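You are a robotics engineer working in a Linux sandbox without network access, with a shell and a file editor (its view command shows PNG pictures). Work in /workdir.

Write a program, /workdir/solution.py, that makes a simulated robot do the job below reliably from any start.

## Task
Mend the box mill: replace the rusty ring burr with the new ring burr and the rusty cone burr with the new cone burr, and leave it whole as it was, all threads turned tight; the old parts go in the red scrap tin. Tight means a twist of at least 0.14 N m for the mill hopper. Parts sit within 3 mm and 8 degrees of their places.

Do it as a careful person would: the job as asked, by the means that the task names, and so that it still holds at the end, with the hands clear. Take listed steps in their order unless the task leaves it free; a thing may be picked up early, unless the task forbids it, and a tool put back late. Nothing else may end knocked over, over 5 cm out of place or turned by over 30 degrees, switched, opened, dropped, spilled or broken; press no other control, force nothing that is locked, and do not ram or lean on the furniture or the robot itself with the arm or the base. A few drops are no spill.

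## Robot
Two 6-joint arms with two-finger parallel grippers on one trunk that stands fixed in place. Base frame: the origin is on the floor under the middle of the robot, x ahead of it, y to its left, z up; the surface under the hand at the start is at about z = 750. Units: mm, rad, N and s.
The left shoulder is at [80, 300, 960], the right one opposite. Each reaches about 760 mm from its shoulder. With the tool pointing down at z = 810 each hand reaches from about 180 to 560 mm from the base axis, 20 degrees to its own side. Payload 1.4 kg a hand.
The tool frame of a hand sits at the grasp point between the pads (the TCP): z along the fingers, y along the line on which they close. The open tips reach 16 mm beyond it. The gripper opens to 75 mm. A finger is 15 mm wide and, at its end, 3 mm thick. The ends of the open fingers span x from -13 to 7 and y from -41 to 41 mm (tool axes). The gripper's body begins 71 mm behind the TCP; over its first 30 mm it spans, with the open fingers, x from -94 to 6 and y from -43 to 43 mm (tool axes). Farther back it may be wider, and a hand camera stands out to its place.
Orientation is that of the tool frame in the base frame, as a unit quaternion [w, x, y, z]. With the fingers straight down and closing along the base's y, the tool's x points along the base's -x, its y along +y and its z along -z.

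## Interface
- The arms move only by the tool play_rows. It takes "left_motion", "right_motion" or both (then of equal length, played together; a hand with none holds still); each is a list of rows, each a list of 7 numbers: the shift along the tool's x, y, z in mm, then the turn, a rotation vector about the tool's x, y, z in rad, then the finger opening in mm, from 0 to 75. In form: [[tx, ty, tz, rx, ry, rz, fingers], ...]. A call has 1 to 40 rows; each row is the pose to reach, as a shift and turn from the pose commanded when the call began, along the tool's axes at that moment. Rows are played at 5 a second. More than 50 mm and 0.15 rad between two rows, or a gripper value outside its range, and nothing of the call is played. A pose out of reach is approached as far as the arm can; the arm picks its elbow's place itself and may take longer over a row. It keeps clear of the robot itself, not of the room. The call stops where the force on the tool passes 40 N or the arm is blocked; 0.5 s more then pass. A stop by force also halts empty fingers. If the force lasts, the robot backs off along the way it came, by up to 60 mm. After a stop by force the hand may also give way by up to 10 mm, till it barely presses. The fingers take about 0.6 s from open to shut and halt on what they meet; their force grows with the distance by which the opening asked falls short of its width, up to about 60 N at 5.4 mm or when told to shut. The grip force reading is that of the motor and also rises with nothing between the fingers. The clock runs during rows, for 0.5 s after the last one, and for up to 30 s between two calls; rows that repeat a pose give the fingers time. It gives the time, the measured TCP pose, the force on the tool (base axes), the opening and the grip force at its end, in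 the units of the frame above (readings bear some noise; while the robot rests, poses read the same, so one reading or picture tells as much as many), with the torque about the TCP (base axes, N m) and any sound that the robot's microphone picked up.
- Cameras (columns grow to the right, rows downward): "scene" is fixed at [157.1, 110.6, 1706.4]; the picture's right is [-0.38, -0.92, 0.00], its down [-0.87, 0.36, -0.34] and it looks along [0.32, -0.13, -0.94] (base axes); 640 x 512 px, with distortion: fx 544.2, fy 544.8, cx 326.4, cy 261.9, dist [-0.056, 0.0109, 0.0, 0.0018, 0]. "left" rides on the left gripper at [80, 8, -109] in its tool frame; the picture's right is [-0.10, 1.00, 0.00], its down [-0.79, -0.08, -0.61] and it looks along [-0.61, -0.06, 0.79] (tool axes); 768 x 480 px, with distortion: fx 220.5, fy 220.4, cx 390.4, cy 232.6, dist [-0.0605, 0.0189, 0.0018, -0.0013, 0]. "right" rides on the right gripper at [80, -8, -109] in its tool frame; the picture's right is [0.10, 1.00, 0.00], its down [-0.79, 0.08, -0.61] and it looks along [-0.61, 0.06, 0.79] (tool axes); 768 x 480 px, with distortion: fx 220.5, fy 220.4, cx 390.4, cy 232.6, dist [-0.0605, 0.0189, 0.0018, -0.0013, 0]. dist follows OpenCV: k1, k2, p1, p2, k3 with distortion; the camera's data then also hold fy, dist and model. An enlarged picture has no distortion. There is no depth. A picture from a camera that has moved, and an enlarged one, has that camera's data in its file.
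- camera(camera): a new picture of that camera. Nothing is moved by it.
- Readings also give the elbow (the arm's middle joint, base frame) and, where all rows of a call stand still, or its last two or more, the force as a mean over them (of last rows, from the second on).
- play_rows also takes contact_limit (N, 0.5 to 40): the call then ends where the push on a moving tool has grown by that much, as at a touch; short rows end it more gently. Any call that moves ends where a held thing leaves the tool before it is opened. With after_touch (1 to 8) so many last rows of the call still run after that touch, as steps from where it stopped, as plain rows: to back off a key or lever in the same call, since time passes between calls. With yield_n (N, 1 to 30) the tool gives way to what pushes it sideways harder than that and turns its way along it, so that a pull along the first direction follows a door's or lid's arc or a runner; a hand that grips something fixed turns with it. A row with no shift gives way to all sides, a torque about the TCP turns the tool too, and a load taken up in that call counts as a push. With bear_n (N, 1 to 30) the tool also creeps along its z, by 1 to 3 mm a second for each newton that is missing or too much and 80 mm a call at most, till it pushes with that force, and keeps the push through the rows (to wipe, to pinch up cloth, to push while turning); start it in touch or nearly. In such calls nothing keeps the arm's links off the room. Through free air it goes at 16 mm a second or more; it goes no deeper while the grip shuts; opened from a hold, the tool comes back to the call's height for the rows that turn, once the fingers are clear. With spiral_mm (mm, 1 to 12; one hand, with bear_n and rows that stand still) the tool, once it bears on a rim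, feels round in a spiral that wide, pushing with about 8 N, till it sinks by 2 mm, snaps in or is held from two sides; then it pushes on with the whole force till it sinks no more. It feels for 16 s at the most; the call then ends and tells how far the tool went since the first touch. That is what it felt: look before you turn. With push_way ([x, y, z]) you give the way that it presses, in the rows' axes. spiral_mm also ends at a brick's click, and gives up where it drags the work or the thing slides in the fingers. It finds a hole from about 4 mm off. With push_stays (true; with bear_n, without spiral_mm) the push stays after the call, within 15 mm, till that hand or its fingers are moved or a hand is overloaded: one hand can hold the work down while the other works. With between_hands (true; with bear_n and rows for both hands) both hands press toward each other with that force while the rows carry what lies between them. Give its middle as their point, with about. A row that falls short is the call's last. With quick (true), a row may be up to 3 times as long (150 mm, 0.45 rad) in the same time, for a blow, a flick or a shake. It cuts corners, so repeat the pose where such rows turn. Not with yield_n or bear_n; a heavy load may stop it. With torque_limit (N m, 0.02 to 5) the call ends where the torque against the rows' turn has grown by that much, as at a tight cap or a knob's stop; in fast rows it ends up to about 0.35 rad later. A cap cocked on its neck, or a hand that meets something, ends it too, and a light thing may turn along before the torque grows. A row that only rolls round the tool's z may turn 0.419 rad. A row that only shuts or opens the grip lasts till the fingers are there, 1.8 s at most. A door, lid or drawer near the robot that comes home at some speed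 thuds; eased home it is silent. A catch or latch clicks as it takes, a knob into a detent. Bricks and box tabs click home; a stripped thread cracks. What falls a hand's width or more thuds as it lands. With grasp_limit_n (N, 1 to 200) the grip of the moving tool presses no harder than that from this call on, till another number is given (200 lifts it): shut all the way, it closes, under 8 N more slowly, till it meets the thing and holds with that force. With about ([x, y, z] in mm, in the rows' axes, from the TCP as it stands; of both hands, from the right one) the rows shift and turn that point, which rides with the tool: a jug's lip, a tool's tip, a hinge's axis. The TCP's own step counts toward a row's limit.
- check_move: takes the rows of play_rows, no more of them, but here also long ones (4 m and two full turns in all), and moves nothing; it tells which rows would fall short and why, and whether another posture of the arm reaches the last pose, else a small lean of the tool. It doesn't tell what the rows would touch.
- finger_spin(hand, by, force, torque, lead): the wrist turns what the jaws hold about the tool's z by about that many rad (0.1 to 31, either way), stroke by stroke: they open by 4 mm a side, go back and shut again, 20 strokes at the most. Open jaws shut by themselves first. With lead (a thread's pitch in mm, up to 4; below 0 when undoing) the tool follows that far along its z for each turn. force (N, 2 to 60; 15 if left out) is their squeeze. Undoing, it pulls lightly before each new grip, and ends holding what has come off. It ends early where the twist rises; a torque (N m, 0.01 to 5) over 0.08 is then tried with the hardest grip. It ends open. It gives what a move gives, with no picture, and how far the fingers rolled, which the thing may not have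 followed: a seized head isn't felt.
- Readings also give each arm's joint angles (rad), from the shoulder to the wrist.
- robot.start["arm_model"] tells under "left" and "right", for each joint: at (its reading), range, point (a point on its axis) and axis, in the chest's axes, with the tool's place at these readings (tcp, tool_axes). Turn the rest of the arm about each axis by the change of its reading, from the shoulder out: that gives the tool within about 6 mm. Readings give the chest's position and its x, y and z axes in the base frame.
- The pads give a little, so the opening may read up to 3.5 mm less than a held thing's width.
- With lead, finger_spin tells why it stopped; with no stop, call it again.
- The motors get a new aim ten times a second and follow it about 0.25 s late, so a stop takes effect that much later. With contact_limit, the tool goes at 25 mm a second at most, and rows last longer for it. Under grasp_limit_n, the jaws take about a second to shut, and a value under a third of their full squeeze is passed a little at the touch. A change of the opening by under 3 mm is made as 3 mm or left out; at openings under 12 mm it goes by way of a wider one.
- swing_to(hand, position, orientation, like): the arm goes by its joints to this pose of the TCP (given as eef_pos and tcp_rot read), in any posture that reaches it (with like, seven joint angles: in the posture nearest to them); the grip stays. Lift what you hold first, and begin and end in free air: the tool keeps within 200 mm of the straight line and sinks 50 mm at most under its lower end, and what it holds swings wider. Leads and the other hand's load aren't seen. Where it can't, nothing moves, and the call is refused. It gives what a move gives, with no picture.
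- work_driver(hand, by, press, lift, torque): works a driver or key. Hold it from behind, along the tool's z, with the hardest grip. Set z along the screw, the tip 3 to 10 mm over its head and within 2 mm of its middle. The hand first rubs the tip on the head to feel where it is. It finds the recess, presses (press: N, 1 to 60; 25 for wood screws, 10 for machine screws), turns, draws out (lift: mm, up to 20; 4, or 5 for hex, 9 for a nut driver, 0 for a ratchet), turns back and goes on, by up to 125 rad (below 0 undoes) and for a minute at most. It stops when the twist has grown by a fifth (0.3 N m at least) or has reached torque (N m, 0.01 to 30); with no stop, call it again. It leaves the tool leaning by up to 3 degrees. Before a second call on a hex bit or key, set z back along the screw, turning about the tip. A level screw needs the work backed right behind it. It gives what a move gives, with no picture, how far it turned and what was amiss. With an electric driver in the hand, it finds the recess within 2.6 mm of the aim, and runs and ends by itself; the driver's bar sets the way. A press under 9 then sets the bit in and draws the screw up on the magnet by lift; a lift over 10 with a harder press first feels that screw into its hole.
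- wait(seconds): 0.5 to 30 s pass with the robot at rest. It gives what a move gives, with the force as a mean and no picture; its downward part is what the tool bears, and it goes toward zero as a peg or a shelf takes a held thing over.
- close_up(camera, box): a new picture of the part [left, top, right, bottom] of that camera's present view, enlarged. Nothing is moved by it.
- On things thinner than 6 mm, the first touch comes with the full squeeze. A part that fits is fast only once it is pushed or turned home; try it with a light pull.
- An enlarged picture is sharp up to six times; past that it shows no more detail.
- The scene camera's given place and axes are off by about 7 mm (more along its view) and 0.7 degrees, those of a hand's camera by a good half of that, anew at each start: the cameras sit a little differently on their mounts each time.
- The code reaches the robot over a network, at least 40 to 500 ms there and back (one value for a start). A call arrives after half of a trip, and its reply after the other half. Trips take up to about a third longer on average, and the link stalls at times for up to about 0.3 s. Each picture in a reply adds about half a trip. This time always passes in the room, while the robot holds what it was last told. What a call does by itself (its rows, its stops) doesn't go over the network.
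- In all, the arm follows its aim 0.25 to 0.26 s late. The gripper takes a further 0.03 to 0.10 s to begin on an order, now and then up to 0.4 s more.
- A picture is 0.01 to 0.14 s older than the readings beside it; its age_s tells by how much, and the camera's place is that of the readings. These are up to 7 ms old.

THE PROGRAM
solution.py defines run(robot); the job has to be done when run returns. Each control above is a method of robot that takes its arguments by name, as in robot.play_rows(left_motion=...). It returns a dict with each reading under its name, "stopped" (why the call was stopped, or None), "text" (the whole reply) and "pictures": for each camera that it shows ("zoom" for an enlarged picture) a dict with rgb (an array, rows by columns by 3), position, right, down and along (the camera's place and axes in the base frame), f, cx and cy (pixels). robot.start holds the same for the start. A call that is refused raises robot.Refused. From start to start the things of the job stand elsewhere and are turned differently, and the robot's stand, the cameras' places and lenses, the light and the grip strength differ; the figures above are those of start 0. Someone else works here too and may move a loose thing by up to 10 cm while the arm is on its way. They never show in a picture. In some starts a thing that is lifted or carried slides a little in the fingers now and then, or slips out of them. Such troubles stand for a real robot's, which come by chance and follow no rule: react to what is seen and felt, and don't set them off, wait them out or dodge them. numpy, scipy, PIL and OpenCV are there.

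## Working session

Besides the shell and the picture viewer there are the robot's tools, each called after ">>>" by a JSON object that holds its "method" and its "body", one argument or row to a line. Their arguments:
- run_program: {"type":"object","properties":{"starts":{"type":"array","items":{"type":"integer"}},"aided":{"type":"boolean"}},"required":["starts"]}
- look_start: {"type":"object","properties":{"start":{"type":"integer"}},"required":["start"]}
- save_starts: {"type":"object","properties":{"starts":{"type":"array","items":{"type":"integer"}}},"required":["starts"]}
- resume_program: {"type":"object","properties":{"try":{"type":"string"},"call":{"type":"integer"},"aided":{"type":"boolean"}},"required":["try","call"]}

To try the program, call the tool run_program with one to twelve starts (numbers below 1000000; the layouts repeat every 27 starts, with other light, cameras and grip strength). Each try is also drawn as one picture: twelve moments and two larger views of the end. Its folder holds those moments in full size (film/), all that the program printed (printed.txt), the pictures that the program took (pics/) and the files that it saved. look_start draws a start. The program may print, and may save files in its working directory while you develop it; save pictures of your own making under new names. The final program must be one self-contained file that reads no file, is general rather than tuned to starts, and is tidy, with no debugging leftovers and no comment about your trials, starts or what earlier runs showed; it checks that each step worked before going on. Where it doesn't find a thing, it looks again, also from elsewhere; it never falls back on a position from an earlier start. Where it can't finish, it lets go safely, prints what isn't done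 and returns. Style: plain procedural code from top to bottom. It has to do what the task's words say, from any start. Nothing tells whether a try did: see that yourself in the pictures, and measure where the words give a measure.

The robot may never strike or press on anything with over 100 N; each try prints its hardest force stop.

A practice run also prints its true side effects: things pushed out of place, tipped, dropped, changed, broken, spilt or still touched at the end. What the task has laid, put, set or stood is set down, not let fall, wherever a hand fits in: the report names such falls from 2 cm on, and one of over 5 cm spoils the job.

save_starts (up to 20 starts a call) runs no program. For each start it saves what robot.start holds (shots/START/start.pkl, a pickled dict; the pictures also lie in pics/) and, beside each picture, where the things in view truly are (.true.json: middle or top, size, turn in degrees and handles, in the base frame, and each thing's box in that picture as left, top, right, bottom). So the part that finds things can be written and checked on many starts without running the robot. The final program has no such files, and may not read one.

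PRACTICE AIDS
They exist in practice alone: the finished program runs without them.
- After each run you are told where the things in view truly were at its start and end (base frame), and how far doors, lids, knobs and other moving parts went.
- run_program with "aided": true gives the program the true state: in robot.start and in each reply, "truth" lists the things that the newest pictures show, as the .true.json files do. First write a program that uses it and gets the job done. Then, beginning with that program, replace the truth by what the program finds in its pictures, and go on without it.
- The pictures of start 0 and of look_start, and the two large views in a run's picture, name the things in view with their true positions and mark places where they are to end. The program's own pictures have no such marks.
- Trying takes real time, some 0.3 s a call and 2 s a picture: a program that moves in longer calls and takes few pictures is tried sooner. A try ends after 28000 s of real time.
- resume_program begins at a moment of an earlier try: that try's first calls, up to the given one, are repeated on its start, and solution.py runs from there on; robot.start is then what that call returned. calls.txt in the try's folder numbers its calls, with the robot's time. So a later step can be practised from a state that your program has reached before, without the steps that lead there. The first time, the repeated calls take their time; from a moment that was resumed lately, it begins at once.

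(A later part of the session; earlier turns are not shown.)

```bash
cd /workdir && cat src/g_see.py
```

```text
# ---------------------------------------------------------------- looking

def mounted(hand, pic, skip):
    """Give the picture its camera's true pose, and note all that blocks its view but the things to skip."""
    here = tool(hand)
    blockers = [placed(hand_solids(opening(hand)), here), placed(BODY, IDENTITY, -15), *solids_about(skip, -2)]
    if hand in S['held'] and S['held'][hand][0] not in skip:
        name, grip = S['held'][hand]
        blockers.append(placed(model(name)['solids'], chain(here, grip), 1))
    return dict(pic, pose=chain(here, S['mount'][hand]), blockers=np.vstack(blockers))


def close_up(hand, point, half, skip=()):
    """An enlarged picture that takes in half a width of so many mm round the point."""
    view = mounted(hand, S['views'][hand], skip)
    rows, columns = view['rgb'].shape[:2]
    slant = unit(point - view['pose'][1]) @ view['pose'][0][:, 2]
    reach = np.clip(half * px_per_mm(view, point) / max(slant, 0.5), rows / 12, rows / 2) * np.array([columns / rows, 1])
    centre = np.clip(project(view, point)[0], reach, [columns, rows] - reach)
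    box = [int(round(v)) for v in (*(centre - reach), *(centre + reach))]
    return mounted(hand, as_picture(act('close_up', camera=hand, box=box)['pictures']['zoom']), skip)


def measure_mount(hand):
    """Find the camera's true place on the hand from its view of the open fingers."""
    pic = close_up(hand, tool(hand)[1], 40)
    pic.update(pose=S['mount'][hand], blockers=np.zeros((0, 14, 4)))
    edges, axes = finger_edges(opening(hand)), pic['pose'][0]
    guesses = [shifted(IDENTITY, depth * axes[:, 2]) for depth in range(-16, 17, 2)]
    score, pose = match(pic, lambda eye: edges, guesses, 14, 0.5, (4, 0.3), axes)
    dbg('mount', hand, score, pose[1])
    if score > S['mount score'][hand]:
        S['mount'][hand], S['mount score'][hand] = chain(inverse(pose), S['mount'][hand]), score


def measure_roughly(hand, name, pose):
    """A big thing's score and pose, where the arm's own pose may be some degrees off."""
    pic = close_up(hand, middle(name, pose), model(name)['size'] + 35, [name] + riders(name))
    guesses = [turned(shifted(pose, rise * Z), rot(yaw * DEG * Z), pose[1])
               for yaw in (-10, -5, 0, 5, 10) for rise in (-14, 0, 14)]
    score, found = match(pic, model(name)['edges'], guesses, 38, 1.5, (30, 5))
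    dbg_fit('rough', name, pic, score, pose, found)
    return score, found


def measure(hand, name, pose, reach):
    """A thing's score and pose in a close-up of where it is thought to be."""
    shape = model(name)
    pic = close_up(hand, middle(name, pose), shape['size'] + reach / 2, [name] + riders(name))
    if name in BIG:
        guesses = [turned(levelled(pose), rot(yaw * DEG * Z), pose[1]) for yaw in (-4, 0, 4)]
        score, found = match(pic, shape['edges'], guesses, reach, 1, (4, (0.6, 0.6, 3)))
    else:
        spreads = (4, 4, 2), (4, 4, 5 if name == 'crank' else 1e-3)
        score, found = preferring([match(pic, shape['edges'], [shifted(way, rise * Z) for rise in (-3, 0, 3)], reach, 0.7, spreads)
                                   for way in either_way_up(name, pose)])
        score *= min(1, in_view(pic, shape['edges'], found) / 0.5)
    dbg_fit('measure', name, pic, score, pose, found)
    return score, found


def sight(hand, name, reach):
    """Make sure that a thing is where it is thought to be, and take its pose anew."""
    score, pose = measure(hand, name, S['poses'][name], reach)
    if score < model(name)['sure']:
        S['unsure'].add(name)
        raise Trouble('the %s is not where it was' % name)
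    note(name, pose)


def see_held(hand):
    """Measure how the part sits in the fingers; it may have slid or swung."""
    name, grip = S['held'][hand]
    shape, pose = model(name), chain(tool(hand), grip)
    pic = close_up(hand, middle(name, pose), shape['size'] + 8, [name])
    closing, pads = tool(hand)[0][:, 1], apply(tool(hand), 8 * Z)
    slid = [shifted(turned(pose, rot(swing * DEG * closing), pads), -sunk * Z) for swing in range(-24, 25, 8) for sunk in (0, 4, 8)]
    spreads, axes = (2, (3, 3, 3 if name == 'crank' else 1e-3)), pic['pose'][0]
    score, found = preferring([match(pic, shape['edges'], [way], 4, 0.6, spreads, axes) for way in either_way_up(name, pose)]
                              + [match(pic, shape['edges'], slid, 6, 0.6, spreads, axes)])
    dbg_fit('held', name, pic, score, pose, found)
    if score > shape['sure'] - 0.05:
        S['held'][hand], S['poses'][name] = (name, chain(inverse(tool(hand)), found)), found


# ---------------------------------------------------------------- finding the big things

GRID = np.dstack([*np.mgrid[40:760:4, -720:720:4], np.full((180, 360), TABLE)])
LOOKOUTS = (('left', 0, 0.35), ('right', 0, 0.35), ('right', -0.7, 0), ('right', 0.7, 0.35), ('left', -0.7, 0.35),
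            ('left', 0.7, 0), ('left', -0.5, 0), ('right', 0.5, 0), ('right', -0.4, 0.35), ('left', 0.4, 0.35))


def likeness(pic, name):
    """How much each point of the table looks like the red tin or the pale board; for the mill, what is in view."""
    points = (GRID + 15 * Z).reshape(-1, 3)
    shown = seen(pic, points).reshape(180, 360)
    rgb = sample(pic['rgb'].astype(np.float32), project(pic, points).reshape(180, 360, 2)) + 1
    (r, g, b), light = np.moveaxis(rgb, 2, 0) / rgb.sum(2), rgb.sum(2) / np.median(rgb.sum(2)[shown])
    return shown * {'tin': (r - g - 1.5 * (g - b) - 0.05) / 0.15,
                      'board': np.minimum(2 * g - r - b + 0.03, g - b - 0.04) / 0.04 * (light - 0.7).clip(0, 0.4) / 0.4,
                      'mill': np.ones_like(r)}[name].clip(0, 1)


def apart(results, name, distance, count):
    """The first so many of these (score, pose) that differ from each other."""
    kept = []
    for score, pose in results:
        if all(norm(middle(name, pose) - middle(name, other)) > distance or pose[0][:, 2] @ other[0][:, 2] < 0.9
               for _, other in kept):
            kept.append((score, pose))
        if len(kept) == count:
            break
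    return kept


def spot(hand, wide, name):
    """Look for a big thing in a wide picture, and make sure of it in a close-up."""
    shape, colour, eye = model(name), likeness(wide, name), wide['pose'][1]
    likely = cv2.dilate(cv2.blur(colour, (17, 17)), np.ones((19, 19))) > 0.35
    likely &= (GRID[..., 0] < 700) & (np.linalg.norm((GRID - eye)[..., :2], axis=2) < 480)
    guesses = [(rot(yaw * DEG * Z), tile) for tile in GRID[9::18, 9::18][likely[9::18, 9::18]]
               for yaw in range(0, shape['period'], 10)]
    if not guesses:
        return
    fits = []
    for _, guess in apart(seek([wide], shape['edges'], guesses, 45, 2.5), name, 40, 6):
        ray = guess[1] - eye
        variants = [turned(shifted(guess, depth * ray), rot(yaw * DEG * Z), guess[1] + depth * ray)
                    for yaw in (-5, 0, 5) for depth in (-0.08, 0, 0.08)]
        score, pose = match(wide, shape['edges'], variants, 15, 2, (30, (3, 3, 6)))
        tint = colour[np.linalg.norm(GRID - guess[1], axis=2) < 40].sum() / 314
        dbg('  spot', name, score, tint, pose[1], lean(pose) / DEG)
        if score > 0.5 and tint > 0.35:
            fits.append((score, pose))
    for _, guess in sorted(fits, key=lambda result: -result[0])[:2]:
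        score, pose = measure_roughly(hand, name, guess)
        standing = lean(pose) < 10 * DEG and abs(pose[1][2] - TABLE) < 45
        if score > shape['sure'] + 0.05 and standing and in_view(wide, shape['edges'], pose) > 0.6:
            R, foot = turned(pose, between(pose[0][:, 2], Z), eye)
            note(name, levelled((R, eye + (foot - eye) * (eye[2] - TABLE) / (eye[2] - foot[2]))))
            return


def survey():
    """Look round until the mill, the tin and the board are all found: from here if one was lost, then from on high."""
    stations = [(hand, lookout(hand, swing, tilt)) for hand, swing, tilt in LOOKOUTS]
    for hand, station in [(S['busy'], tool(S['busy']))] * bool(S['poses']) + stations:
        if S['unsure'] & set(BIG):
            travel(hand, station)
            wide = mounted(hand, as_picture(act('camera', camera=hand)['pictures'][hand]), set(S['poses']) - {
                name for name, _ in S['held'].values()})
            for name in BIG:
                if name in S['unsure']:
                    spot(hand, wide, name)
    for name in S['unsure'] & set(BIG):
        raise Trouble('the %s is nowhere to be seen' % name)


def nearest_hand(point, hands):
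    return min(hands, key=lambda hand: span(hand, point))


def inspect(name):
    """Go and have a good look at a big thing."""
    hand = nearest_hand(middle(name), S['calibrated'])
    look_at(hand, middle(name), 160)
    score, pose = measure_roughly(hand, name, levelled(S['poses'][name]))
    if score < model(name)['sure']:
        S['unsure'].add(name)
        raise Trouble('the %s is not where it was' % name)
    note(name, levelled(pose))


# ---------------------------------------------------------------- calibrating the arms

def solve_offsets(hand, sightings, start):
    """The joints' offsets and the thing's pose that best explain some sightings of it, and the worst miss.
    A sighting holds the joint readings and the camera's pose in the thing's frame."""
    offsets, pose = np.zeros(6), start
    prior = 1 / np.square([0.8 * DEG, 1.5 * DEG, 1.5 * DEG, 3 * DEG, 2 * DEG, 3 * DEG, 30, 30, 1.5, 10 * DEG])
    for _ in range(5):
        normal, pull, misses = np.diag(prior), -prior * np.r_[offsets, gap(start, pose)[[0, 1, 2, 5]]], []
        for q, camera in sightings:
            seen_at, here = chain(chain(pose, camera), inverse(S['mount'][hand])), forward(hand, q + offsets)
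            by_joints = [gap(here, forward(hand, q + offsets + 1e-5 * e)) / 1e-5 for e in np.eye(6)]
            by_thing = [*np.eye(6)[:3], np.r_[np.cross(Z, seen_at[1] - pose[1]), Z]]
            rows, weight = np.vstack([by_joints, -np.array(by_thing)]), stiffness(1.4, 0.25)
            misses.append(gap(here, seen_at))
            normal, pull = normal + rows @ weight @ rows.T, pull + rows @ weight @ misses[-1]
        step = np.linalg.solve(normal, pull)
        offsets, pose = offsets + step[:6], nudged(pose, np.r_[step[6:9], 0, 0, step[9]])
    return offsets, pose, max(norm(miss[:3]) for miss in misses)


def calibrate(hand, name):
    """The joints read some degrees wrong: learn by how much from four views of a big thing."""
    sightings = []
    for yaw, tilt in ((0, 0.1), (-1, 0.4), (0, 0.6), (1, 0.2)):
        look_at(hand, middle(name), 150, yaw, tilt)
        if S['mount score'][hand] < 0.72:
            measure_mount(hand)
        score, pose = measure_roughly(hand, name, S['poses'][name])
        if score > model(name)['sure']:
            sightings.append((joints(hand), chain(inverse(pose), chain(tool(hand), S['mount'][hand]))))
            S['offsets'][hand], pose, miss = solve_offsets(hand, sightings, S['poses'][name])
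            note(name, levelled(pose))
            dbg('offsets', hand, S['offsets'][hand] / DEG, 'miss', miss, pose[1])
        elif not sightings:
            break
    if len(sightings) < 3 or miss > 5 or S['mount score'][hand] < 0.55:
        S['offsets'][hand] = np.zeros(6)
        S['unsure'].add(name)
        raise Trouble('the views of the %s do not agree' % name)
    S['calibrated'].append(hand)


# ---------------------------------------------------------------- finding the parts

def attitudes(name, tilts, step):
    """The part tilted by each of these angles, in all directions that look different; the crank tilts sideways."""
    axis, differs = (X, lambda tilt: True) if name == 'crank' else (Y, lambda tilt: tilt % 180)
    return [rot(yaw * DEG * Z) @ rot(tilt * DEG * axis) for tilt in tilts for yaw in range(0, 360, step if differs(tilt) else 360)]


def rests(name, point):
    """The poses in which a part may have come to rest about this point: flat, leaning on an edge, or caught on the mill."""
    shape, beyond = model(name), {big: outside(big, point) for big in BIG}
    flat = attitudes(name, (0, 90, -90), 9) if name == 'crank' else attitudes(name, shape['tilts'], 20)
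    floors = [model(big)['top'][2] for big in BIG if beyond[big] < 20] + [0] * bool(min(beyond.values()) > -15)
    ways = [(floor, R) for floor in floors for R in flat]
    for big in BIG:
        if shape is MODELS['ring'] and -25 < beyond[big] < 35:
            ways += [(0, R) for R in attitudes(name, (38, 142), 30) if R[2, 2] * R[:2, 2] @ (point - S['poses'][big][1])[:2] > 0]
    if beyond['mill'] < 5 and name == 'crank':
        ways += [(floor, R) for floor in (135, 143, 150) for R in flat]
    elif beyond['mill'] < 5:
        ways += [(floor, R) for floor in range(85, 115, 7) for R in flat + attitudes(name, (15, 30, 45), 30)]
    return [resting(name, R, point + floor * Z) for floor, R in ways]


def candidates(name, pics, centre):
    """Where these pictures most likely show the part, within a hand's length of the centre: (score, pose), the best first."""
    edges, grain = model(name)['edges'], model(name)['size'] / 21
    tiles = [centre + [x, y, 0] for x in range(-160, 161, 40) for y in range(-160, 161, 40) if np.hypot(x, y) < 170]
    others = [middle(other) for other in S['poses'] if other not in BIG and other not in S['unsure']]
    slid = [(score, pose) for score, pose in seek(pics, edges, [pose for tile in tiles for pose in rests(name, tile)], 24, grain)
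            if on_spindle(pose) or all(norm(middle(name, pose) - point) > 20 for point in others)]
    results = []
    for votes, guess in apart(slid, name, 8, 24):
        _, pose = fit(pics, edges, guess, (3, 8), grain * np.array([1.7, 1.7, 1.2, 1.2, 0.8, 0.8]))
        shown = np.array([in_view(pic, edges, pose) for pic in pics])
        scores = [fit([pic], edges, pose, (1, 1), (0.8, 0.5, 0.3, 0.3))[0] for pic in pics]
        results.append(((votes + (scores * (shown / 0.7).clip(max=1)) @ shown / max(shown.sum(), 1)) / 2, pose))
    results = apart(sorted(results, key=lambda result: -result[0]), name, 8, 3)
    dbg('  candidates', name, *[np.r_[score, middle(name, pose), lean(pose) / DEG] for score, pose in results])
    return results


def search(name):
    """Look for a part from three sides: on the mill if it was lost there, round where it was last, then farther afield."""
    for big in BIG:
        if outside(big, S['poses'][name][1]) < 60:
            inspect(big)
    last, sure = S['poses'][name][1], model(name)['sure']
    places = [last * [1, 1, 0] + (TABLE + 20) * Z + out * level(k * np.pi / 2) for k, out in enumerate((0, 0, 170, 170, 170, 170))]
    if outside('mill', last) < 30 and last[2] > TABLE + 80:
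        places.insert(0, apply(S['poses']['mill'], 110 * Z))
    for k, place in enumerate(places):
        hand, pics, results = nearest_hand(place, S['calibrated']), [], []
        if not 150 < span(hand, place) < 700:
            continue
        for yaw in (0.4, -1.2, 1.2) if k % 2 else (-0.8, 0.8, 0):
            look_at(hand, place, 150, yaw, 0.25)
            pics.append(close_up(hand, place, 150, [name]))
        for likely, guess in candidates(name, pics, place * [1, 1, 0] + TABLE * Z):
            if likely < 0.38 or results and best(results)[0] > likely + sure + 0.2:
                break
            try:
                look_at(hand, middle(name, guess), 80)
            except Trouble:
                continue
            score, pose = measure(hand, name, guess, 12)
            results += [(likely + score, pose)] * (score > sure and likely + score > sure + 0.55)
        if results:
            note(name, best(results)[1])
            return
    raise Trouble('the %s is nowhere to be seen' % name)
```

```bash
cd /workdir && cat src/h_plan.py src/j_run.py
```

```text
# ---------------------------------------------------------------- choosing grips and places
# A grip is the part's pose in the tool frame.  A goal is 'mill', 'tin', 'table' (upright) or 'side' (lying).

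SPINS = np.array([rot(yaw * DEG * Z) for yaw in range(0, 360, 10)])


def upward(point):
    """The way in which to leave a point: straight up, but slanting outward by the edge of the robot's stand."""
    beyond = BODY[0, :4] @ np.r_[point, 1]
    return Z + 0.6 * BODY[0, beyond.argmax(), :3] * (beyond.max() < 25)


def tightness(hand, name, grip=None):
    """A measure for poses of the tool: how crowded it is round this part and on the way up.
    With a grip, the part in the fingers counts too."""
    solids, fingers = obstacles(hand, [name]), hand_balls(model(name)['gape'])
    loaded = np.vstack([fingers, load_balls(name, grip)]) if grip else fingers

    def measure_at(pose):
        worst = 0
        for rise, balls in ((0, fingers), (12, loaded), (HOVER, fingers)):
            if worst < np.inf:
                worst = max(worst, crowding(hand, shifted(pose, rise * upward(pose[1])), balls, solids))
        return worst
    return measure_at


def easiest(hand, poses, costs, rise, tight):
    """Among the tool's poses, the one that is easiest to take and to leave upward: cost and pose."""
    costs = costs + np.maximum(strain(hand, poses), strain(hand, shifted(poses, rise * Z)))
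    R, p = np.broadcast_to(poses[0], costs.shape + (3, 3)), np.broadcast_to(poses[1], costs.shape + (3,))
    least, choice, tried = np.inf, None, 0
    ranks = np.unique(np.geomspace(1, np.isfinite(costs).sum() + 1, 600).astype(int).clip(max=costs.size)) - 1
    for i in zip(*np.unravel_index(np.argsort(costs, axis=None)[ranks], costs.shape)):
        if costs[i] >= least or tried > 60:
            break
        cost = costs[i] + tight((R[i], p[i]))
        tried += cost < np.inf
        if cost < least:
            least, choice = cost, (R[i], p[i])
    return least, choice


def lift_for(name):
    pose = S['poses'][name]
    return max(TABLE + ALOFT - apply(pose, model(name)['corners'])[:, 2].min(), 0) if on_spindle(pose) else HOVER


def grips(hand, name):
    """For each slant of the fingers to the part's axis, the easiest way to take it as it lies: (cost, grip)."""
    pose, tight, ways = S['poses'][name], tightness(hand, name), []
    holds, rounds = model(name)['holds'], [rot(heading(pose[0][2]) * Z) @ SPINS]
    if name == 'crank' and lean(pose) < 45 * DEG:
        holds, rounds = holds[:1], [SPINS[[k]] for k in range(36) if abs(wrap(k, 18)) <= 4]
    elif name == 'crank':  # on its side: one finger goes between hub and knob, clear of the arm
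        holds, rounds = holds[1:], [SPINS[[9, 27]]]
    for spins in rounds:
        for slant in range(-175, 185, 5):
            R = pose[0] @ spins @ pointing(0, slant * DEG)
            R = R[(R[:, 2, 2] < -0.5) & (abs(R[:, 2, 1]) < 0.45)]
            for k, (height, depth) in enumerate(holds if len(R) else ()):
                poses = R, apply(pose, height * Z) - depth * R[:, :, 2]
                cost, choice = easiest(hand, poses, 0.2 * k + 6 * R[:, 2, 1] ** 2, lift_for(name), tight)
                if choice:
                    ways.append((cost, chain(inverse(choice), pose)))
    return ways


def table_spots(name, taker):
    """Free points of the table near the things on it, and how ill each would suit the hand that comes for the part."""
    points = GRID[::5, ::5].reshape(-1, 3)
    near = distances(fence([S['poses'][big][1] for big in BIG], 180 - model(name)['size']), points)[0] < 0
    free = distances(np.vstack(solids_about([name])), points + 3 * Z).min(0) - min(model(name)['size'], 32)
    ok, away = near & (free > 12) & (points[:, 0] > 240), span(taker, points)
    costs = 30 / free.clip(12, 60) + ((away - 350) / 120) ** 2 + 4 * (abs(away - 345) > 110)
    return points[ok], costs[ok]


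def from_the_top(name, R):
    """The tool's pose, as seen from the foot of a lying part, in which it can take the part to stand it up."""
    height, depth = model(name)['holds'][0]
    turn = pointing(heading(-R[:, 2]), 35 * DEG)
    return turn, height * R[:, 2] - depth * turn[:, 2]


def ways_to_rest(hand, name, grip, goal):
    """The attitudes in which this grip can set the part down: (cost, pose over the origin).
    A part may be let go of a little askew, as it then rocks to its rest."""
    tilts = {'tin': model(name)['tilts'], 'table': (0,), 'side': model(name)['tilts'][1:2]}[goal]
    leans = (0, -10, 10, -18, 18) if name != 'crank' else (0,)
    ways = [(6 * (off * DEG) ** 2, spin @ rot((tilt + off) * DEG * grip[0][1]))
            for tilt in {*tilts, *np.negative(tilts)} for off in leans for spin in SPINS]
    if goal == 'tin':
        across = level(bearing(hand, middle('tin')) + np.pi / 2)
        ways += [(6 * tip ** 2, rot(-tip * across) @ R) for cost, R in ways if not cost for tip in (0.2, 0.4, 0.6)]
    return [(cost, resting(name, R, np.zeros(3))) for cost, R in ways if R[2] @ grip[0][2] < -0.5]


def choose_place(hand, name, grip, goal, taker):
    """The easiest pose in which to leave the part at that goal: its cost, and the pose or None."""
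    shape, hold, tight_empty = model(name), inverse(grip), tightness(hand, name)
    tight = tight_empty if goal == 'mill' else tightness(hand, name, grip)
    if goal == 'mill':
        if hand != S['worker'] or -hold[0][2, 2] < np.cos(33 * DEG):
            return np.inf, None
        mill = S['poses']['mill']
        R = mill[0] @ (S['crank turn'][None] if name == 'crank' else SPINS)
        feet, costs, rise = apply(mill, shape['home'] * Z), 0, ALOFT - shape['home']
    else:
        ways = ways_to_rest(hand, name, grip, goal)
        if goal == 'tin':
            points = apply(S['poses']['tin'], [[x, y, 4] for x in range(-44, 45, 11) for y in range(-30, 31, 10)])
            costs = np.zeros(len(points))
        else:
            points, costs = table_spots(name, taker if goal == 'table' else hand)
        if not ways or not len(points):
            return np.inf, None
        R = np.array([pose[0] for _, pose in ways])[:, None]
        feet = np.array([pose[1] for _, pose in ways])[:, None] + points
        costs, rise = np.array([cost for cost, _ in ways])[:, None] + costs, HOVER
    if goal == 'side':
        turns, shifts = (np.array(column)[:, None] for column in zip(*(from_the_top(name, pose[0]) for _, pose in ways)))
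        costs = costs + strain(hand, (turns, feet + shifts))

    def trouble(pose):
        part = chain(pose, grip)
        return tight(pose) + (tight_empty(shifted(from_the_top(name, part[0]), part[1])) if goal == 'side' else 0)

    cost, choice = easiest(hand, (R @ hold[0], feet + R @ hold[1]), costs, rise, trouble)
    return cost, choice and chain(choice, grip)


def plan(name, aim):
    """The next move of a part toward its aim: hand, grip, goal and the part's pose there."""
    taker = nearest_hand(middle('tin'), S['calibrated']) if aim == 'tin' else S['worker']
    if holder(name):
        ways = [(0, holder(name), S['held'][holder(name)][1])]
    else:
        ways = [(cost, hand, grip) for hand in S['calibrated'] for cost, grip in grips(hand, name)]
    for goal in dict.fromkeys((aim, 'table', 'side')):
        moves = []
        for cost, hand, grip in sorted(ways, key=lambda way: way[0]):
            if len(moves) < 8:
                more, pose = choose_place(hand, name, grip, goal, taker)
                moves += [(-cost - more, (hand, grip, goal, pose))] * bool(pose)
        if moves:
            dbg_plan(name, -best(moves)[0], *best(moves)[1])
            return best(moves)[1]
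    raise Trouble('no hand can move the %s' % name)


def hopper_stroke(hand, way):
    """The widest easy turn of the hand round the hopper: the tool's first pose in the mill's frame, and the angle."""
    mill, tight = S['poses']['mill'], tightness(hand, 'hopper')
    ahead = bearing(hand, mill[1]) - heading(mill[0][:, 0])
    for half in range(100, 10, -10):
        for tilt in (10, 15, 20, 25, 30):
            turns = [pointing(ahead + way * yaw * DEG, tilt * DEG) for yaw in range(-half, half + 1, 10)]
            poses = [(R, 116 * Z - 10 * R[:, 2]) for R in turns]
            if all(strain(hand, shifted(chain(mill, pose), rise * Z)) < 1.2 and tight(chain(mill, pose)) < 3
                   for pose in poses for rise in (0, HOVER)):
                dbg('stroke', half, tilt)
                return poses[0], 2 * half * DEG
    raise Trouble('the hopper is out of reach')


# ---------------------------------------------------------------- the job

def begin(robot):
    S.clear()
    S.update(robot=robot, now=robot.start, busy='left', heard='', thread=0, held={}, poses={}, calibrated=[],
             unsure={*BIG, 'new ring', 'new cone'}, views={}, mount={}, offsets={}, fingers={})
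    S['mount score'] = dict.fromkeys(SIDE, 0.4)
    for hand in SIDE:
        S['offsets'][hand], S['fingers'][hand] = np.zeros(6), 75.0
        S['views'][hand] = as_picture(robot.start['pictures'][hand])
        S['mount'][hand] = chain(inverse(tool(hand)), S['views'][hand]['pose'])


def get_ready():
    """Calibrate the hand that works on the mill and the one that fetches the spares."""
    S['worker'] = nearest_hand(middle('mill'), SIDE)
    for name in ('mill', 'board'):
        hand = nearest_hand(middle(name), SIDE)
        if hand not in S['calibrated']:
            calibrate(hand, name)
    inspect('tin')
    S['poses'].update({'new ring': S['poses']['board'], 'new cone': S['poses']['board']})


def study_mill():
    """Note the parts in the mill, and which way its crank points."""
    hand = S['worker']
    look_at(hand, apply(S['poses']['mill'], 130 * Z), 110)
    sight(hand, 'mill', 20)
    hub = chain(S['poses']['mill'], shifted(IDENTITY, MODELS['crank']['home'] * Z))
    pic = close_up(hand, hub[1], 90, BIG)
    guesses = [(hub[0] @ rot(yaw * DEG * Z), hub[1]) for yaw in range(0, 360, 3)]
    score, pose = match(pic, crank_edges, guesses, 3, 0.8, (1.5, (0.5, 0.5, 3)))
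    dbg_fit('study', 'crank', pic, score, hub, pose)
    if score < MODELS['crank']['sure']:
        raise Trouble('the crank is not to be seen')
    S['crank turn'] = rot(heading(in_mill(pose)[0][:, 0]) * Z)
    S['poses']['crank'] = hub[0] @ S['crank turn'], hub[1]
    for name in ('rusty ring', 'rusty cone'):
        S['poses'][name] = chain(S['poses']['mill'], shifted(IDENTITY, model(name)['home'] * Z))
    note_thread(0)


def remove_hopper():
    if S['thread'] < THREAD:
        unscrew_hopper()
    bring('hopper', 'table')


def fit_hopper():
    if S['thread'] <= -np.pi:
        remove_hopper()
    if S['thread'] >= THREAD:
        bring('hopper', 'mill')
    tighten_hopper()


def withdraw():
    """After a mishap: open fingers that hold no load, and go straight up until all is clear."""
    hand = S['busy']
    if hand not in S['held'] and not S['fingers'][hand]:
        set_fingers(hand, min(opening(hand) + 22, 75))
    height = tool(hand)[1][2] + HOVER
    if 'mill' in S['poses'] and norm(in_mill(tool(hand))[1][:2]) < 70:
        height = TABLE + ALOFT + HOVER
    if tool(hand)[1][2] < TABLE + ALOFT + HOVER - 10:
        goal = raised(hand, tool(hand), height)
        glide(hand, goal, 10)
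        settle(hand, goal, 3)


def persist(step, *arguments):
    """Try a step until it has worked, or too often; tells which."""
    for attempt in range(6):
        try:
            if attempt:
                withdraw()
            survey()
            step(*arguments)
            return True
        except Trouble as trouble:
            print('Trouble:', trouble)
    return False


def unload():
    """Set down on the table whatever is still held."""
    withdraw()
    for hand, (name, _) in list(S['held'].items()):
        _, _, goal, pose = plan(name, 'table')
        set_down(hand, name, pose, goal)


def unload_here():
    """Lower whatever is still held until it touches, and let go."""
    for hand, (name, _) in list(S['held'].items()):
        fall = apply(S['poses'][name], model(name)['corners'])[:, 2].min() - TABLE + 3
        follow(hand, line(tool(hand), shifted(tool(hand), -fall * Z), 5), contact_limit=10)
        let_go(hand, name)


def stand_back():
    travel(S['busy'], parked(S['busy']))


JOB = (('find the things', get_ready),
       ('find the crank', study_mill),
       ('set the new ring burr ready', bring, 'new ring', 'table'),
       ('set the new cone burr ready', bring, 'new cone', 'table'),
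       ('take the crank off', bring, 'crank', 'table'),
       ('take the hopper off', remove_hopper),
       ('put the rusty cone burr in the tin', bring, 'rusty cone', 'tin'),
       ('put the rusty ring burr in the tin', bring, 'rusty ring', 'tin'),
       ('fit the new ring burr', bring, 'new ring', 'mill'),
       ('fit the new cone burr', bring, 'new cone', 'mill'),
       ('screw the hopper on tight', fit_hopper),
       ('push the crank on', bring, 'crank', 'mill'))


def run(robot):
    begin(robot)
    for done, (_, *step) in enumerate(JOB):
        dbg('=====', _, S['now']['time_s'])
        if not persist(*step):
            print('Not done:', '; '.join(what for what, *_ in JOB[done:]))
            break
    else:
        print('The mill is mended and the old burrs are in the tin.')
    S['unsure'].clear()
    if S['held'] and not persist(unload):
        persist(unload_here)
    persist(stand_back)
```

```bash
cd /workdir && cat src/i_work.py
```

```text
# ---------------------------------------------------------------- moving parts

SQUEEZE = 55


def descend(hand, name, goal):
    """Lower the open fingers round a part and shut them."""
    glide(hand, goal, 10)
    if norm(gap(tool(hand), goal)[:3]) < 8:
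        settle(hand, goal, 1)
        set_fingers(hand, 0, grasp_limit_n=SQUEEZE)
    if abs(opening(hand) - model(name)['width']) > 3:
        S['unsure'].add(name)
        raise Trouble('the fingers missed the %s' % name)


def let_go(hand, name):
    S['held'].pop(hand, None)
    set_fingers(hand, model(name)['gape'])
    glide(hand, shifted(tool(hand), HOVER * Z), 12)


def try_pull(hand):
    """Make sure by a light pull that the hopper is off its thread."""
    before = tool(hand)[1][2]
    glide(hand, shifted(tool(hand), 16 * Z), 4)
    dbg_truth('pulled %.1f' % (tool(hand)[1][2] - before), hand, 'hopper')
    if tool(hand)[1][2] < before + 5:
        glide(hand, shifted(tool(hand), -14 * Z), 4)
        let_go(hand, 'hopper')
        note_thread(THREAD - np.pi)
        raise Trouble('the hopper is not yet free')


def take(hand, name, grip):
    """Pick a part up and lift it clear."""
    S['fingers'][hand] = float(model(name)['gape'])
    goal = chain(S['poses'][name], inverse(grip))
    up, closing = upward(goal[1]), goal[0][:, 1]
    back = HOVER * (up - (up @ closing) * closing)
    for _ in range(3):
        travel(hand, shifted(goal, back))
        if on_spindle(S['poses'][name]):
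            sight(hand, 'mill', 26)
        if norm(in_mill(S['poses'][name])[1][:2]) > 2:
            sight(hand, name, 26)
        aimed, goal = goal, chain(S['poses'][name], inverse(grip))
        if strain(hand, goal) == np.inf or tightness(hand, name)(shifted(goal, 2 * Z)) == np.inf:
            raise Trouble('the %s lies otherwise than it seemed' % name)
        if norm(gap(aimed, goal)[:3]) < 5:
            break
    rise = lift_for(name)
    descend(hand, name, goal)
    dbg_truth('shut', hand, name)
    S['held'][hand] = name, chain(inverse(tool(hand)), S['poses'][name])
    lifted = shifted(tool(hand), rise * up)
    if name == 'hopper' and on_spindle(S['poses'][name]):
        try_pull(hand)
    glide(hand, lifted, 8)
    settle(hand, lifted, 2)
    see_held(hand)


def set_down(hand, name, pose, goal):
    """Stand the held part on the table or in the tin."""
    travel(hand, chain(shifted(pose, HOVER * Z), inverse(S['held'][hand][1])))
    if goal == 'tin':
        spot = chain(inverse(S['poses']['tin']), pose)
        sight(hand, 'tin', 20)
        pose = chain(S['poses']['tin'], spot)
    see_held(hand)
    grip = S['held'][hand][1]
    down = chain(pose, inverse(grip))
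    if strain(hand, down) == np.inf or tightness(hand, name, grip)(shifted(down, 2 * Z)) == np.inf:
        raise Trouble('there is no room for the %s as it is held' % name)
    glide(hand, shifted(down, 8 * Z), 10)
    settle(hand, shifted(down, 8 * Z), 1.5)
    glide(hand, shifted(down, -3 * Z), 3)
    dbg_truth('down', hand, name)
    if norm(gap(tool(hand), down)[:3]) > 14:
        raise Trouble('something is in the way of the %s' % name)
    let_go(hand, name)
    tilt = min(model(name)['tilts'], key=lambda tilt: abs(tilt * DEG - lean(pose))) * DEG
    R = rot((tilt - lean(pose)) * unit(np.cross(Z, pose[0][:, 2]))) @ pose[0]
    S['poses'][name] = resting(name, R, middle(name, pose) * [1, 1, 0] + (TABLE + 4 * (goal == 'tin')) * Z)
    sight(hand, name, 15)
    dbg_truth('left', hand, name)


def height_of(name):
    return in_mill(S['poses'][name])[1][2]


def on_axis(hand, R, height):
    """The tool's pose that holds its part on the mill's axis, turned by R and with its foot at this height."""
    return chain(chain(S['poses']['mill'], (R, height * Z)), inverse(S['held'][hand][1]))


def thread_in(hand, name, R, aside):
    """Lower the held part home; tells whether it went.  Short steps that all lead downward keep the sticky
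    joints going one way, so that each step can put the aim right.  On a rim, light circling finds the way in."""
    mouth, home = model(name)['mouth'], model(name)['home']
    settle(hand, on_axis(hand, R, max(height_of(name), mouth + 15)), 1.5)
    glide(hand, on_axis(hand, R, mouth + 12), 10)
    sight(hand, 'mill', 5)
    see_held(hand)
    for above in (9, 6, 3.5, 1.5, -6):
        glide(hand, shifted(on_axis(hand, R, mouth + above), aside), 2.5)
        if above < 4: dbg_truth('over', hand, name)
    if height_of(name) > mouth - 3:
        centre = on_axis(hand, R, height_of(name) - 1.5)
        follow(hand, [shifted(centre, min(1 + k / 6, 3.5) * level(k * np.pi / 4)) for k in range(20)] + [centre])
        dbg_truth('circled', hand, name)
    for _ in range(2):
        if home + 2 < height_of(name) < mouth - 3:
            glide(hand, on_axis(hand, R, home - 1.5), 6)
            dbg_truth('sunk', hand, name)
    return height_of(name) < home + 4


def fit_in(hand, name, pose):
    """Take the held part to its place in the mill, and let go of it there."""
    R = in_mill(pose)[0]
    travel(hand, on_axis(hand, R, ALOFT))
    sight(hand, 'mill', 20)
    see_held(hand)
    if choose_place(hand, name, S['held'][hand][1], 'mill', hand)[1] is None:
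        raise Trouble('the %s has shifted in the fingers' % name)
    S['heard'] = ''
    if not any(thread_in(hand, name, R, 0.8 * (k > 1) * level(k * np.pi / 2)) for k in range(6)):
        raise Trouble('the %s does not go in' % name)
    if name == 'crank':
        snap_on(hand)
    let_go(hand, name)
    S['poses'][name] = chain(S['poses']['mill'], (R, model(name)['home'] * Z))
    sight(hand, 'mill', 5)
    sight(hand, name, 5)
    dbg_truth('left', hand, name)


def snap_on(hand):
    """Push the crank home, ever harder until it snaps; then ease off."""
    press(hand, 30, 12)
    for _ in range(5):
        dbg_truth('pressed', hand, 'crank')
        if 'snap' in S['heard']:
            break
        if follow(hand, line(tool(hand), shifted(tool(hand), -8 * Z), 3), contact_limit=20)['stopped']:
            break
    for _ in range(2):
        press(hand, 1, 10)


def arrived(name, aim):
    pose = S['poses'][name]
    if holder(name):
        return False
    if aim == 'tin':
        return outside('tin', middle(name)) < -5 and middle(name)[2] < TABLE + 32
    if aim == 'table':
        return pose[1][2] < TABLE + 25 and lean(pose) < 10 * DEG and abs(span(S['worker'], pose[1]) - 345) < 135
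    R, foot = in_mill(pose)
    if name == 'crank' and ('snap' not in S['heard'] or norm(rotvec(R @ S['crank turn'].T)) > 6 * DEG):
        return False
    return abs(foot - model(name)['home'] * Z).max() < 3 and lean((R, foot)) < 5 * DEG


def bring(name, aim):
    """Get a part to its aim, by way of the table where one grip or one hand won't do."""
    for _ in range(5):
        if name in S['unsure']:
            search(name)
        if arrived(name, aim):
            return
        if not holder(name):
            hand, grip, _, _ = plan(name, aim)
            take(hand, name, grip)
        hand, _, goal, pose = plan(name, aim)
        if goal == 'mill':
            fit_in(hand, name, pose)
        else:
            set_down(hand, name, pose, goal)
    raise Trouble('the %s does not get there' % name)


# ---------------------------------------------------------------- the hopper's thread

def circle_hopper(hand, angle, step=0.13, **options):
    """Swing the tool round the mill's axis, along the thread; gives how far it went and whether it was stopped."""
    start, foot = tool(hand), S['poses']['mill'][1]
    poses = [shifted(turned(start, rot(a * Z), foot), a / (2 * np.pi) * PITCH * Z)
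             for a in np.linspace(0, angle, int(abs(angle) / step) + 2)[1:]]
    stopped = follow(hand, poses, **options)['stopped']
    return angle / 2 + wrap(gap(start, tool(hand))[5] - angle / 2), stopped


def grip_hopper(hand, start, back):
    """Take the hopper at the start of a stroke: from afar, or by opening and swinging back."""
    if back:
        set_fingers(hand, 75)
        circle_hopper(hand, back)
        sight(hand, 'mill', 5)
    else:
        S['fingers'][hand] = 75.0
        for _ in range(2):
            travel(hand, shifted(chain(S['poses']['mill'], start), HOVER * Z))
            sight(hand, 'mill', 20)
    descend(hand, 'hopper', chain(S['poses']['mill'], start))


def note_thread(angle):
    S['thread'] = angle
    rise = np.clip(angle - THREAD, -THREAD, 0) / (2 * np.pi) * PITCH
    S['poses']['hopper'] = chain(S['poses']['mill'], shifted(IDENTITY, (MODELS['hopper']['home'] + rise) * Z))


def unscrew_hopper():
    """Turn the hopper a little farther than its thread is long."""
    hand, went = S['worker'], 0
    start, stroke = hopper_stroke(hand, 1)
    while S['thread'] < THREAD + 0.3:
        grip_hopper(hand, start, -went)
        went, _ = circle_hopper(hand, np.clip(THREAD + 0.6 - S['thread'], 0.8, stroke))
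        note_thread(S['thread'] + went)
        dbg_truth('turned', hand, 'hopper')
    let_go(hand, 'hopper')
    sight(hand, 'mill', 5)


def tighten_hopper():
    """Turn the hopper down until it twice withstands a twist well over the one asked for."""
    hand, went, stops = S['worker'], 0, 0
    start, stroke = hopper_stroke(hand, -1)
    while stops < 2:
        if S['thread'] < -np.pi:
            raise Trouble('the hopper does not get tight')
        grip_hopper(hand, start, went)
        went, mill = 0, S['poses']['mill']
        while stops < 2 and went < stroke - 0.35:
            far = S['thread'] > 1.2 and not stops
            angle = min(stroke - went, S['thread'] - 0.8 if far else 0.5)
            turn, stopped = circle_hopper(hand, -angle, 0.13 if far else 0.04, torque_limit=0.35)
            went, stops = went - turn, stops + 1 if stopped else 0
            note_thread(S['thread'] + turn)
            dbg_truth('turned %.2f %s' % (turn, stopped), hand, 'hopper')
            if not far:
                sight(hand, 'mill', 5)
                if abs(gap(mill, S['poses']['mill'])[5]) > 4 * DEG:
                    stops = 2
    let_go(hand, 'hopper')
    sight(hand, 'mill', 5)
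    sight(hand, 'hopper', 5)
    left = (in_mill(S['poses']['hopper'])[1][2] - MODELS['ring']['home']) / PITCH * 2 * np.pi
    dbg('left', left)
    if left > 0.55 * THREAD:
        note_thread(min(left, THREAD))
        raise Trouble('the hopper is stuck high on its thread')
    note_thread(0)
```

```bash
cd /workdir && cat dev/core.py dev/harness.py dev/sol_dev.py dev/sol_drop.py dev/ed.py dev/fake.py dev/show.py; ls; ls runs 2>/dev/null | tail -5; nproc
```

```text
import glob as _g,os as _o,time as _t
for _f in sorted(_g.glob('/workdir/src/*.py')):
    if not _o.path.basename(_f).startswith('z'): exec(compile(open(_f).read(),_f,'exec'))
np.set_printoptions(precision=2,suppress=True,linewidth=220)
SAVE=[True]
def draw(pic,shape,pose,img=None,col=(0,255,0)):
    im=np.ascontiguousarray(pic['rgb']).copy() if img is None else img
    for u,v in outline(pic,shape,pose)[1]: cv2.circle(im,(int(u*16),int(v*16)),14,col,-1,cv2.LINE_AA,4)
    return im
def _n(): return getattr(S['robot'],'n',0)
def dbg(*a):
    print('[%d]'%_n(),*[np.round(x,2) if isinstance(x,(float,np.floating,np.ndarray)) else x for x in a])
    if a[0]=='=====' and SAVE[0]: keep('s%03d'%_n())
TRUE={'mill':'box mill','tin':'red scrap tin','board':'spares board','crank':'mill crank','hopper':'mill hopper'}
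def true(name): return getattr(S['robot'],'truth',{}).get(TRUE.get(name,name+' burr'))
def dbg_fit(tag,name,pic,score,guess,found):
    dbg(' ',tag,name,score,'moved',np.round(gap(guess,found)*[1,1,1,57.3,57.3,57.3],1),'at',np.round(found[1],1))
    if SAVE[0]:
        import pickle
        _o.makedirs('fits',exist_ok=True);f='fits/%03d_%s_%s'%(_n(),tag,name.replace(' ','_'))
        cv2.imwrite(f+'.jpg',draw(pic,model(name)['edges'],found)[...,::-1])
        pickle.dump(({k:v for k,v in pic.items() if k not in('img','rgb')},guess,found,score,{k:v for k,v in S.items() if k not in('robot','now','views')},dict(getattr(S['robot'],'truth',{}))),open(f+'.pkl','wb'))
def dbg_truth(tag,hand,name):
    P=S['poses'][name];t=true(name);r=S['now'];o=''
    if 'mill' in S['poses'] and norm(in_mill(P)[1][:2])<20:
        a=bearing(hand,P[1]);d=rot(-a*Z)@S['poses']['mill'][0]@in_mill(P)[1];o='in mill %s lean %.1f'%(np.round(d,1),lean(in_mill(P))/DEG)
        m=true('mill');o+=' | mill %s y%s'%(m['centre'],m['yaw']) if m else ''
    else: o='middle %s lean %.0f'%(np.round(middle(name),1),lean(P)/DEG)
    if t: o+=' | true %s y%s t%s'%(t['centre'],t['yaw'],t['tilt'])
    dbg('   ',tag,name,o,'F',r.get(hand+'_contact_force'),'w',opening(hand))
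def dbg_plan(name,cost,hand,grip,goal,pose):
    f=lambda T:'%s tilt %.0f q %s'%(np.round(T[1]),np.arccos(min(1,-T[0][2,2]))/DEG,np.round(joints_for(hand,T)[2:],2))
    dbg('PLAN',name,hand,'->',goal,cost,'slant %.0f'%(np.arccos(-grip[0][2,2])/DEG),'| from',f(chain(S['poses'][name],inverse(grip))),'| to',f(chain(pose,inverse(grip))),'lean %.0f'%(lean(pose)/DEG))
def keep(name):
    import pickle
    _o.makedirs('states',exist_ok=True);pickle.dump({k:v for k,v in S.items() if k not in('robot','now','views')}|{'views':{h:{k:(np.zeros(v.shape,np.uint8) if k=='rgb' else v) for k,v in p.items() if k!='img'} for h,p in S['views'].items()}},open('states/'+name+'.pkl','wb'))
def restore(robot,path):
    import pickle
    S.clear();S.update(pickle.load(open(path,'rb')));S['robot']=robot;S['now']=robot.start
import pickle,sys,time,numpy as np
np.set_printoptions(precision=2,suppress=True,linewidth=200)
class Logged:
    def __init__(s,robot,quiet=True):
        s.r=robot;s.start=robot.start;s.Refused=robot.Refused;s.n=0
        s.f=open('log.pkl','wb');pickle.dump(('start',{},robot.start),s.f);s.truth={}
        s.note(robot.start)
        if quiet: sys.stdout=open('out.txt','w',buffering=1)
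    def note(s,r):
        for t in r.get('truth',[]):
            if 'centre' in t: s.truth[t['name']]=t
    def __getattr__(s,name):
        def f(**k):
            s.n+=1
            r=getattr(s.r,name)(**k);s.note(r)
            r2=dict(r);r2['pictures']={c:{a:b for a,b in p.items() if a!='rgb'} for c,p in r.get('pictures',{}).items()}
            pickle.dump((name,k,r2),s.f);s.f.flush()
            ex=[l for l in r['text'].split('\n') if not l.startswith(('left_','right_','chest','time_s','left joints','right joints','taken','truth')) and 'an f, cx' not in l]
            if ex and name!='check_move': print(f'   [{s.n}] {name}>',' | '.join(ex)[:400])
            return r
        return f
import sys; sys.path.insert(0,'/workdir/dev')
import core
from harness import Logged
def run(robot): core.run(Logged(robot))
# practice only: lets parts fall on purpose, to exercise the recovery
import sys; sys.path.insert(0,'/workdir/dev')
import numpy as np, core
from core import S
from harness import Logged
CHANCE={'new ring':.35,'new cone':.35,'crank':.85,'hopper':.6,'rusty cone':.85,'rusty ring':.85}
def run(robot):
    rng=np.random.default_rng(int(robot.start['pictures']['left']['rgb'].sum()));play=core.play;due={};seen=set()
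    def hooked(hand,moves,**o):
        if hand in S['held'] and not o:
            name=S['held'][hand][0];key=(name,S.get('step'))
            if key not in seen:
                seen.add(key);p=CHANCE[name] if len([k for k in seen if k[0]==name])==1 else .25
                if rng.random()<p: due[name]=S['now']['time_s']+rng.uniform(.4,7)
            if name in due and S['now']['time_s']+.2*len(moves)+.5>due[name]:
                i=int(np.clip((due.pop(name)-S['now']['time_s'])/.2,0,len(moves)-1));w=min(75.,core.opening(hand)+14)
                rows=[[*map(float,m),0.] for m in moves[:i]]+[[*map(float,moves[min(i+k,len(moves)-1)]),w] for k in range(3)]
                core.act('play_rows',**{hand+'_motion':rows});core.dbg('FORCED DROP',name,core.tool(hand)[1])
                core.act('wait',seconds=1.)
                try: return play(hand,np.zeros((2,6)))
                finally: t=core.true(name);core.dbg('   fell',name,t['centre'],t['tilt'])
        return play(hand,moves,**o)
    core.play=hooked;persist=core.persist
    def p2(*a): S['step']=S['robot'].n;return persist(*a)
    core.persist=p2
    core.run(Logged(robot))
def sub(p,a,b,new):
    p='/workdir/src/'+p;s=open(p).read();i=s.index(a);j=s.index(b,i) if b else len(s)
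    open(p,'w').write(s[:i]+new+s[j:])
def rep(p,a,new):
    p='/workdir/src/'+p;s=open(p).read();assert s.count(a)==1,(a,s.count(a));open(p,'w').write(s.replace(a,new))
A,B,C,D,E_,F,G,H,I,J='a_head.py b_arm.py c_edges.py d_fit.py e_state.py f_room.py g_see.py h_plan.py i_work.py j_run.py'.split()
import sys,time,io,contextlib; sys.path.insert(0,'/workdir/dev')
import core
from core import *
from layouts import layout
SAVE[0]=False
class Fake:
    Refused=KeyError
    def __init__(s,k,cone_turn=0):
        T,st=layout(k);s.n=0;s.t=0;s.T=T
        if 'red scrap tin' not in T: T['red scrap tin']=dict(centre=[500,110,764],yaw=30)
        tp=lambda n:(rot(T[n]['yaw']*DEG*Z),np.array([*T[n]['centre'][:2],750.]))
        s.P={'mill':tp('box mill'),'tin':tp('red scrap tin'),'board':tp('spares board')}
        for n,z in(('rusty ring',85),('rusty cone',85),('hopper',85),('crank',141)): s.P[n]=shifted(s.P['mill'],z*Z)
        for n in('new ring','new cone'):
            t=T[n+' burr'];c=np.array(t['centre'],float);tilt=t['tilt']*DEG
            if t['tilt']==0: s.P[n]=np.eye(3),np.array([c[0],c[1],766.]);continue
            if t['tilt']<60:
                l=apply(inverse(s.P['board']),c);k_=int(abs(l[1])-45>abs(l[0])-70);yaw=heading(s.P['board'][0][:,k_]*np.sign(l[k_]))
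            else: yaw=bearing('right',c)+cone_turn*DEG;tilt=(96.3 if n=='new cone' else 90)*DEG
            s.P[n]=resting(n,rot(yaw*Z)@rot(tilt*Y),np.array([c[0],c[1],750.]))
        s.q={h:np.delete(np.array(st[h+'_joint angles']),2) for h in SIDE};s.w={h:75. for h in SIDE};s.held={};s.thread=0
        s.start={**st,**s.reply()};s.worst={}
    def reply(s,**k):
        r=dict(stopped=None,time_s=round(s.t,1))
        for h in SIDE: r.update({h+'_joint angles':np.insert(s.q[h],2,0),h+'_eef_pos':forward(h,s.q[h])[1],h+'_grip_width':s.w[h]})
        return {**r,**k}
    def play_rows(s,**k):
        s.n+=1;h='left' if 'left_motion' in k else 'right';rows=np.array(k[h+'_motion']);T0=last=forward(h,s.q[h]);s.t+=.2*len(rows)+.9;out={}
        assert len(rows)<=40
        for r in rows:
            T=chain(T0,(rot(r[3:6]),r[:3]));g=gap(last,T);assert norm(g[:3])<=50 and norm(g[3:])<=.15,g
            if s.held.get(h,[0])[0]=='hopper' and 85<=s.P['hopper'][1][2]-750<89.5 and abs(g[5])>.01 and r[6]==0:
                if s.thread+g[5]<0: out['stopped']='torque';break
                s.thread=min(s.thread+g[5],THREAD)
            last=T;q=joints_for(h,T);assert slack(q)>-.1,q;s.q[h]=q
            if h in s.held: s.P[s.held[h][0]]=chain(T,s.held[h][1])
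            b=s.T.get('shallow washing basket')
            if b:
                B=arm_balls(h,T,hand_balls(s.w[h]));d=(distances(placed(faces([block((-193,193),(-140,140),(0,70))]),(rot(b['yaw']*DEG*Z),np.array([*b['centre'][:2],750.]))),B[:,:3])[0]-B[:,3]).min()
                s.worst['basket']=min(s.worst.get('basket',1e9),round(d))
        w=rows[-1,6]
        if w==0 and h not in s.held:
            n=min((n for n in s.P if n not in BIG and abs(model(n)['gape']-s.w[h])<3),key=lambda n:min(norm(apply(s.P[n],hh*Z)-apply(last,d*Z)) for hh,d in model(n)['holds']))
            s.held[h]=n,chain(inverse(last),s.P[n]);s.w[h]=model(n)['width']
        elif w>0:
            if h in s.held:
                n,_=s.held.pop(h);P=s.P[n]
                if norm((P[1]-s.P['mill'][1])[:2])<10: s.P[n]=P[0],s.P['mill'][1]+Z*(85+s.thread/np.pi if n=='hopper' else model(n)['home'])
                else:
                    tilt=min(model(n)['tilts'],key=lambda t:abs(t*DEG-lean(P)))*DEG
                    s.P[n]=resting(n,rot((tilt-lean(P))*unit(np.cross(Z,P[0][:,2])))@P[0],middle(n,P)*[1,1,0]+(750+4*(outside('tin',P[1])<0))*Z)
            s.w[h]=w
        if k.get('bear_n',0)>20: out['heard']='snap'
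        return s.reply(**out)
    def camera(s,camera): s.n+=1;return dict(pictures=s.start['pictures'])
def R(): return S['robot']
def pic(): R().n+=1;R().t+=.6;R().pics=getattr(R(),'pics',0)+1
def f_measure(hand,name,*a,**k):
    pic();P=R().P[name]
    if name not in BIG and name!='crank' and name in S['poses']: P=between(S['poses'][name][0][:,2],P[0][:,2])@S['poses'][name][0],P[1]
    return .9,P
core.measure=core.measure_roughly=f_measure
core.see_held=lambda hand:pic()
core.measure_mount=lambda hand:S['mount score'].update({hand:.8})
core.spot=lambda hand,wide,name:note(name,R().P[name]) if hand=='right' else None
core.candidates=lambda name,pics,centre:[(.8,R().P[name])]
core.close_up=lambda *a,**k:pic()
core.match=lambda *a,**k:(.9,R().P['crank'])
core.dbg_fit=lambda *a:None
if __name__=='__main__':
    for a in sys.argv[2:]:
        k,turn=(list(map(int,a.split(':')))+[0])[:2];r=Fake(k,turn);t0=time.time();buf=io.StringIO()
        with contextlib.redirect_stdout(buf):
            try: core.run(r)
            except Exception:
                import traceback;traceback.print_exc(file=sys.stdout)
        L=buf.getvalue().split('\n');open(f'/tmp/fake_{a}.txt','w').write(buf.getvalue())
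        print('#####',a,'calls',r.n,'pics',getattr(r,'pics',0),'t %.0f'%r.t,'cpu %.0f'%(time.time()-t0),r.worst,'plans',sum('PLAN' in l for l in L),flush=True)
        if sys.argv[1]=='v': print(buf.getvalue())
        else:
            for l in L:
                if re_ok:=any(w in l for w in(('PLAN','stroke') if sys.argv[1]=='p' else ())+('Trouble','Not done','Error','File')): print('  ',l[:230],flush=True)
import sys,re,glob
for f in sorted(glob.glob(f'/workdir/runs/{int(sys.argv[1]):03d}_start{sys.argv[2]}/out.txt')):
    print('#####',f.split('/')[-2])
    mode=sys.argv[3] if len(sys.argv)>3 else 'b'
    for l in open(f):
        l=l.rstrip()
        l=re.sub(r'stopped in row (\d+).*?measured one',r'STOP\1',l);l=re.sub(r'\.0(?=[,\] ])','',l);l=re.sub(r' +',' ',l)
        m=re.match(r'\[\d+\] (measure|held|rough|study) ([a-z ]+) ([\d.]+) moved \[(.*?)\]',l)
        if mode=='b':
            if any(w in l for w in('travel',' spot ','offsets','mount ','shut ','turned -3','turned hopper','STOP')) and 'turned -0' not in l: continue
            if m:
                mv=[abs(float(x)) for x in m[4].split()]
                low={'mill':.68,'tin':.8,'board':.7,'crank':.7,'hopper':.6}.get(m[2],.55)
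                if float(m[3])>=low and (max(mv[:3])<8 or m[1]!='measure') and (m[1]!='held' or max(mv)<3): continue
                l=l.split(' at ')[0]
            if 'PLAN' in l: l=re.sub(r' q \[.*?\]','',l)
            if re.search(r'\] (down|left) ',l) and 'in mill' not in l and ' t0' in l+' ' or ' down ' in l and ' t1 ' in l: continue
            l=re.sub(r' \| mill \[.*?\]',' | mill',l) if 'sunk' not in l and 'over' not in l else l
        print(l[:200])
dev
m0.png
m1.png
m2.png
m3.png
m4.png
m5.png
pics
runs
sheet.png
shots
solution.py
src
src_026
start0
t1.py
v.png
v2.png
027_start68
027_start70
027_start71
027_start73
027_start74
2
```

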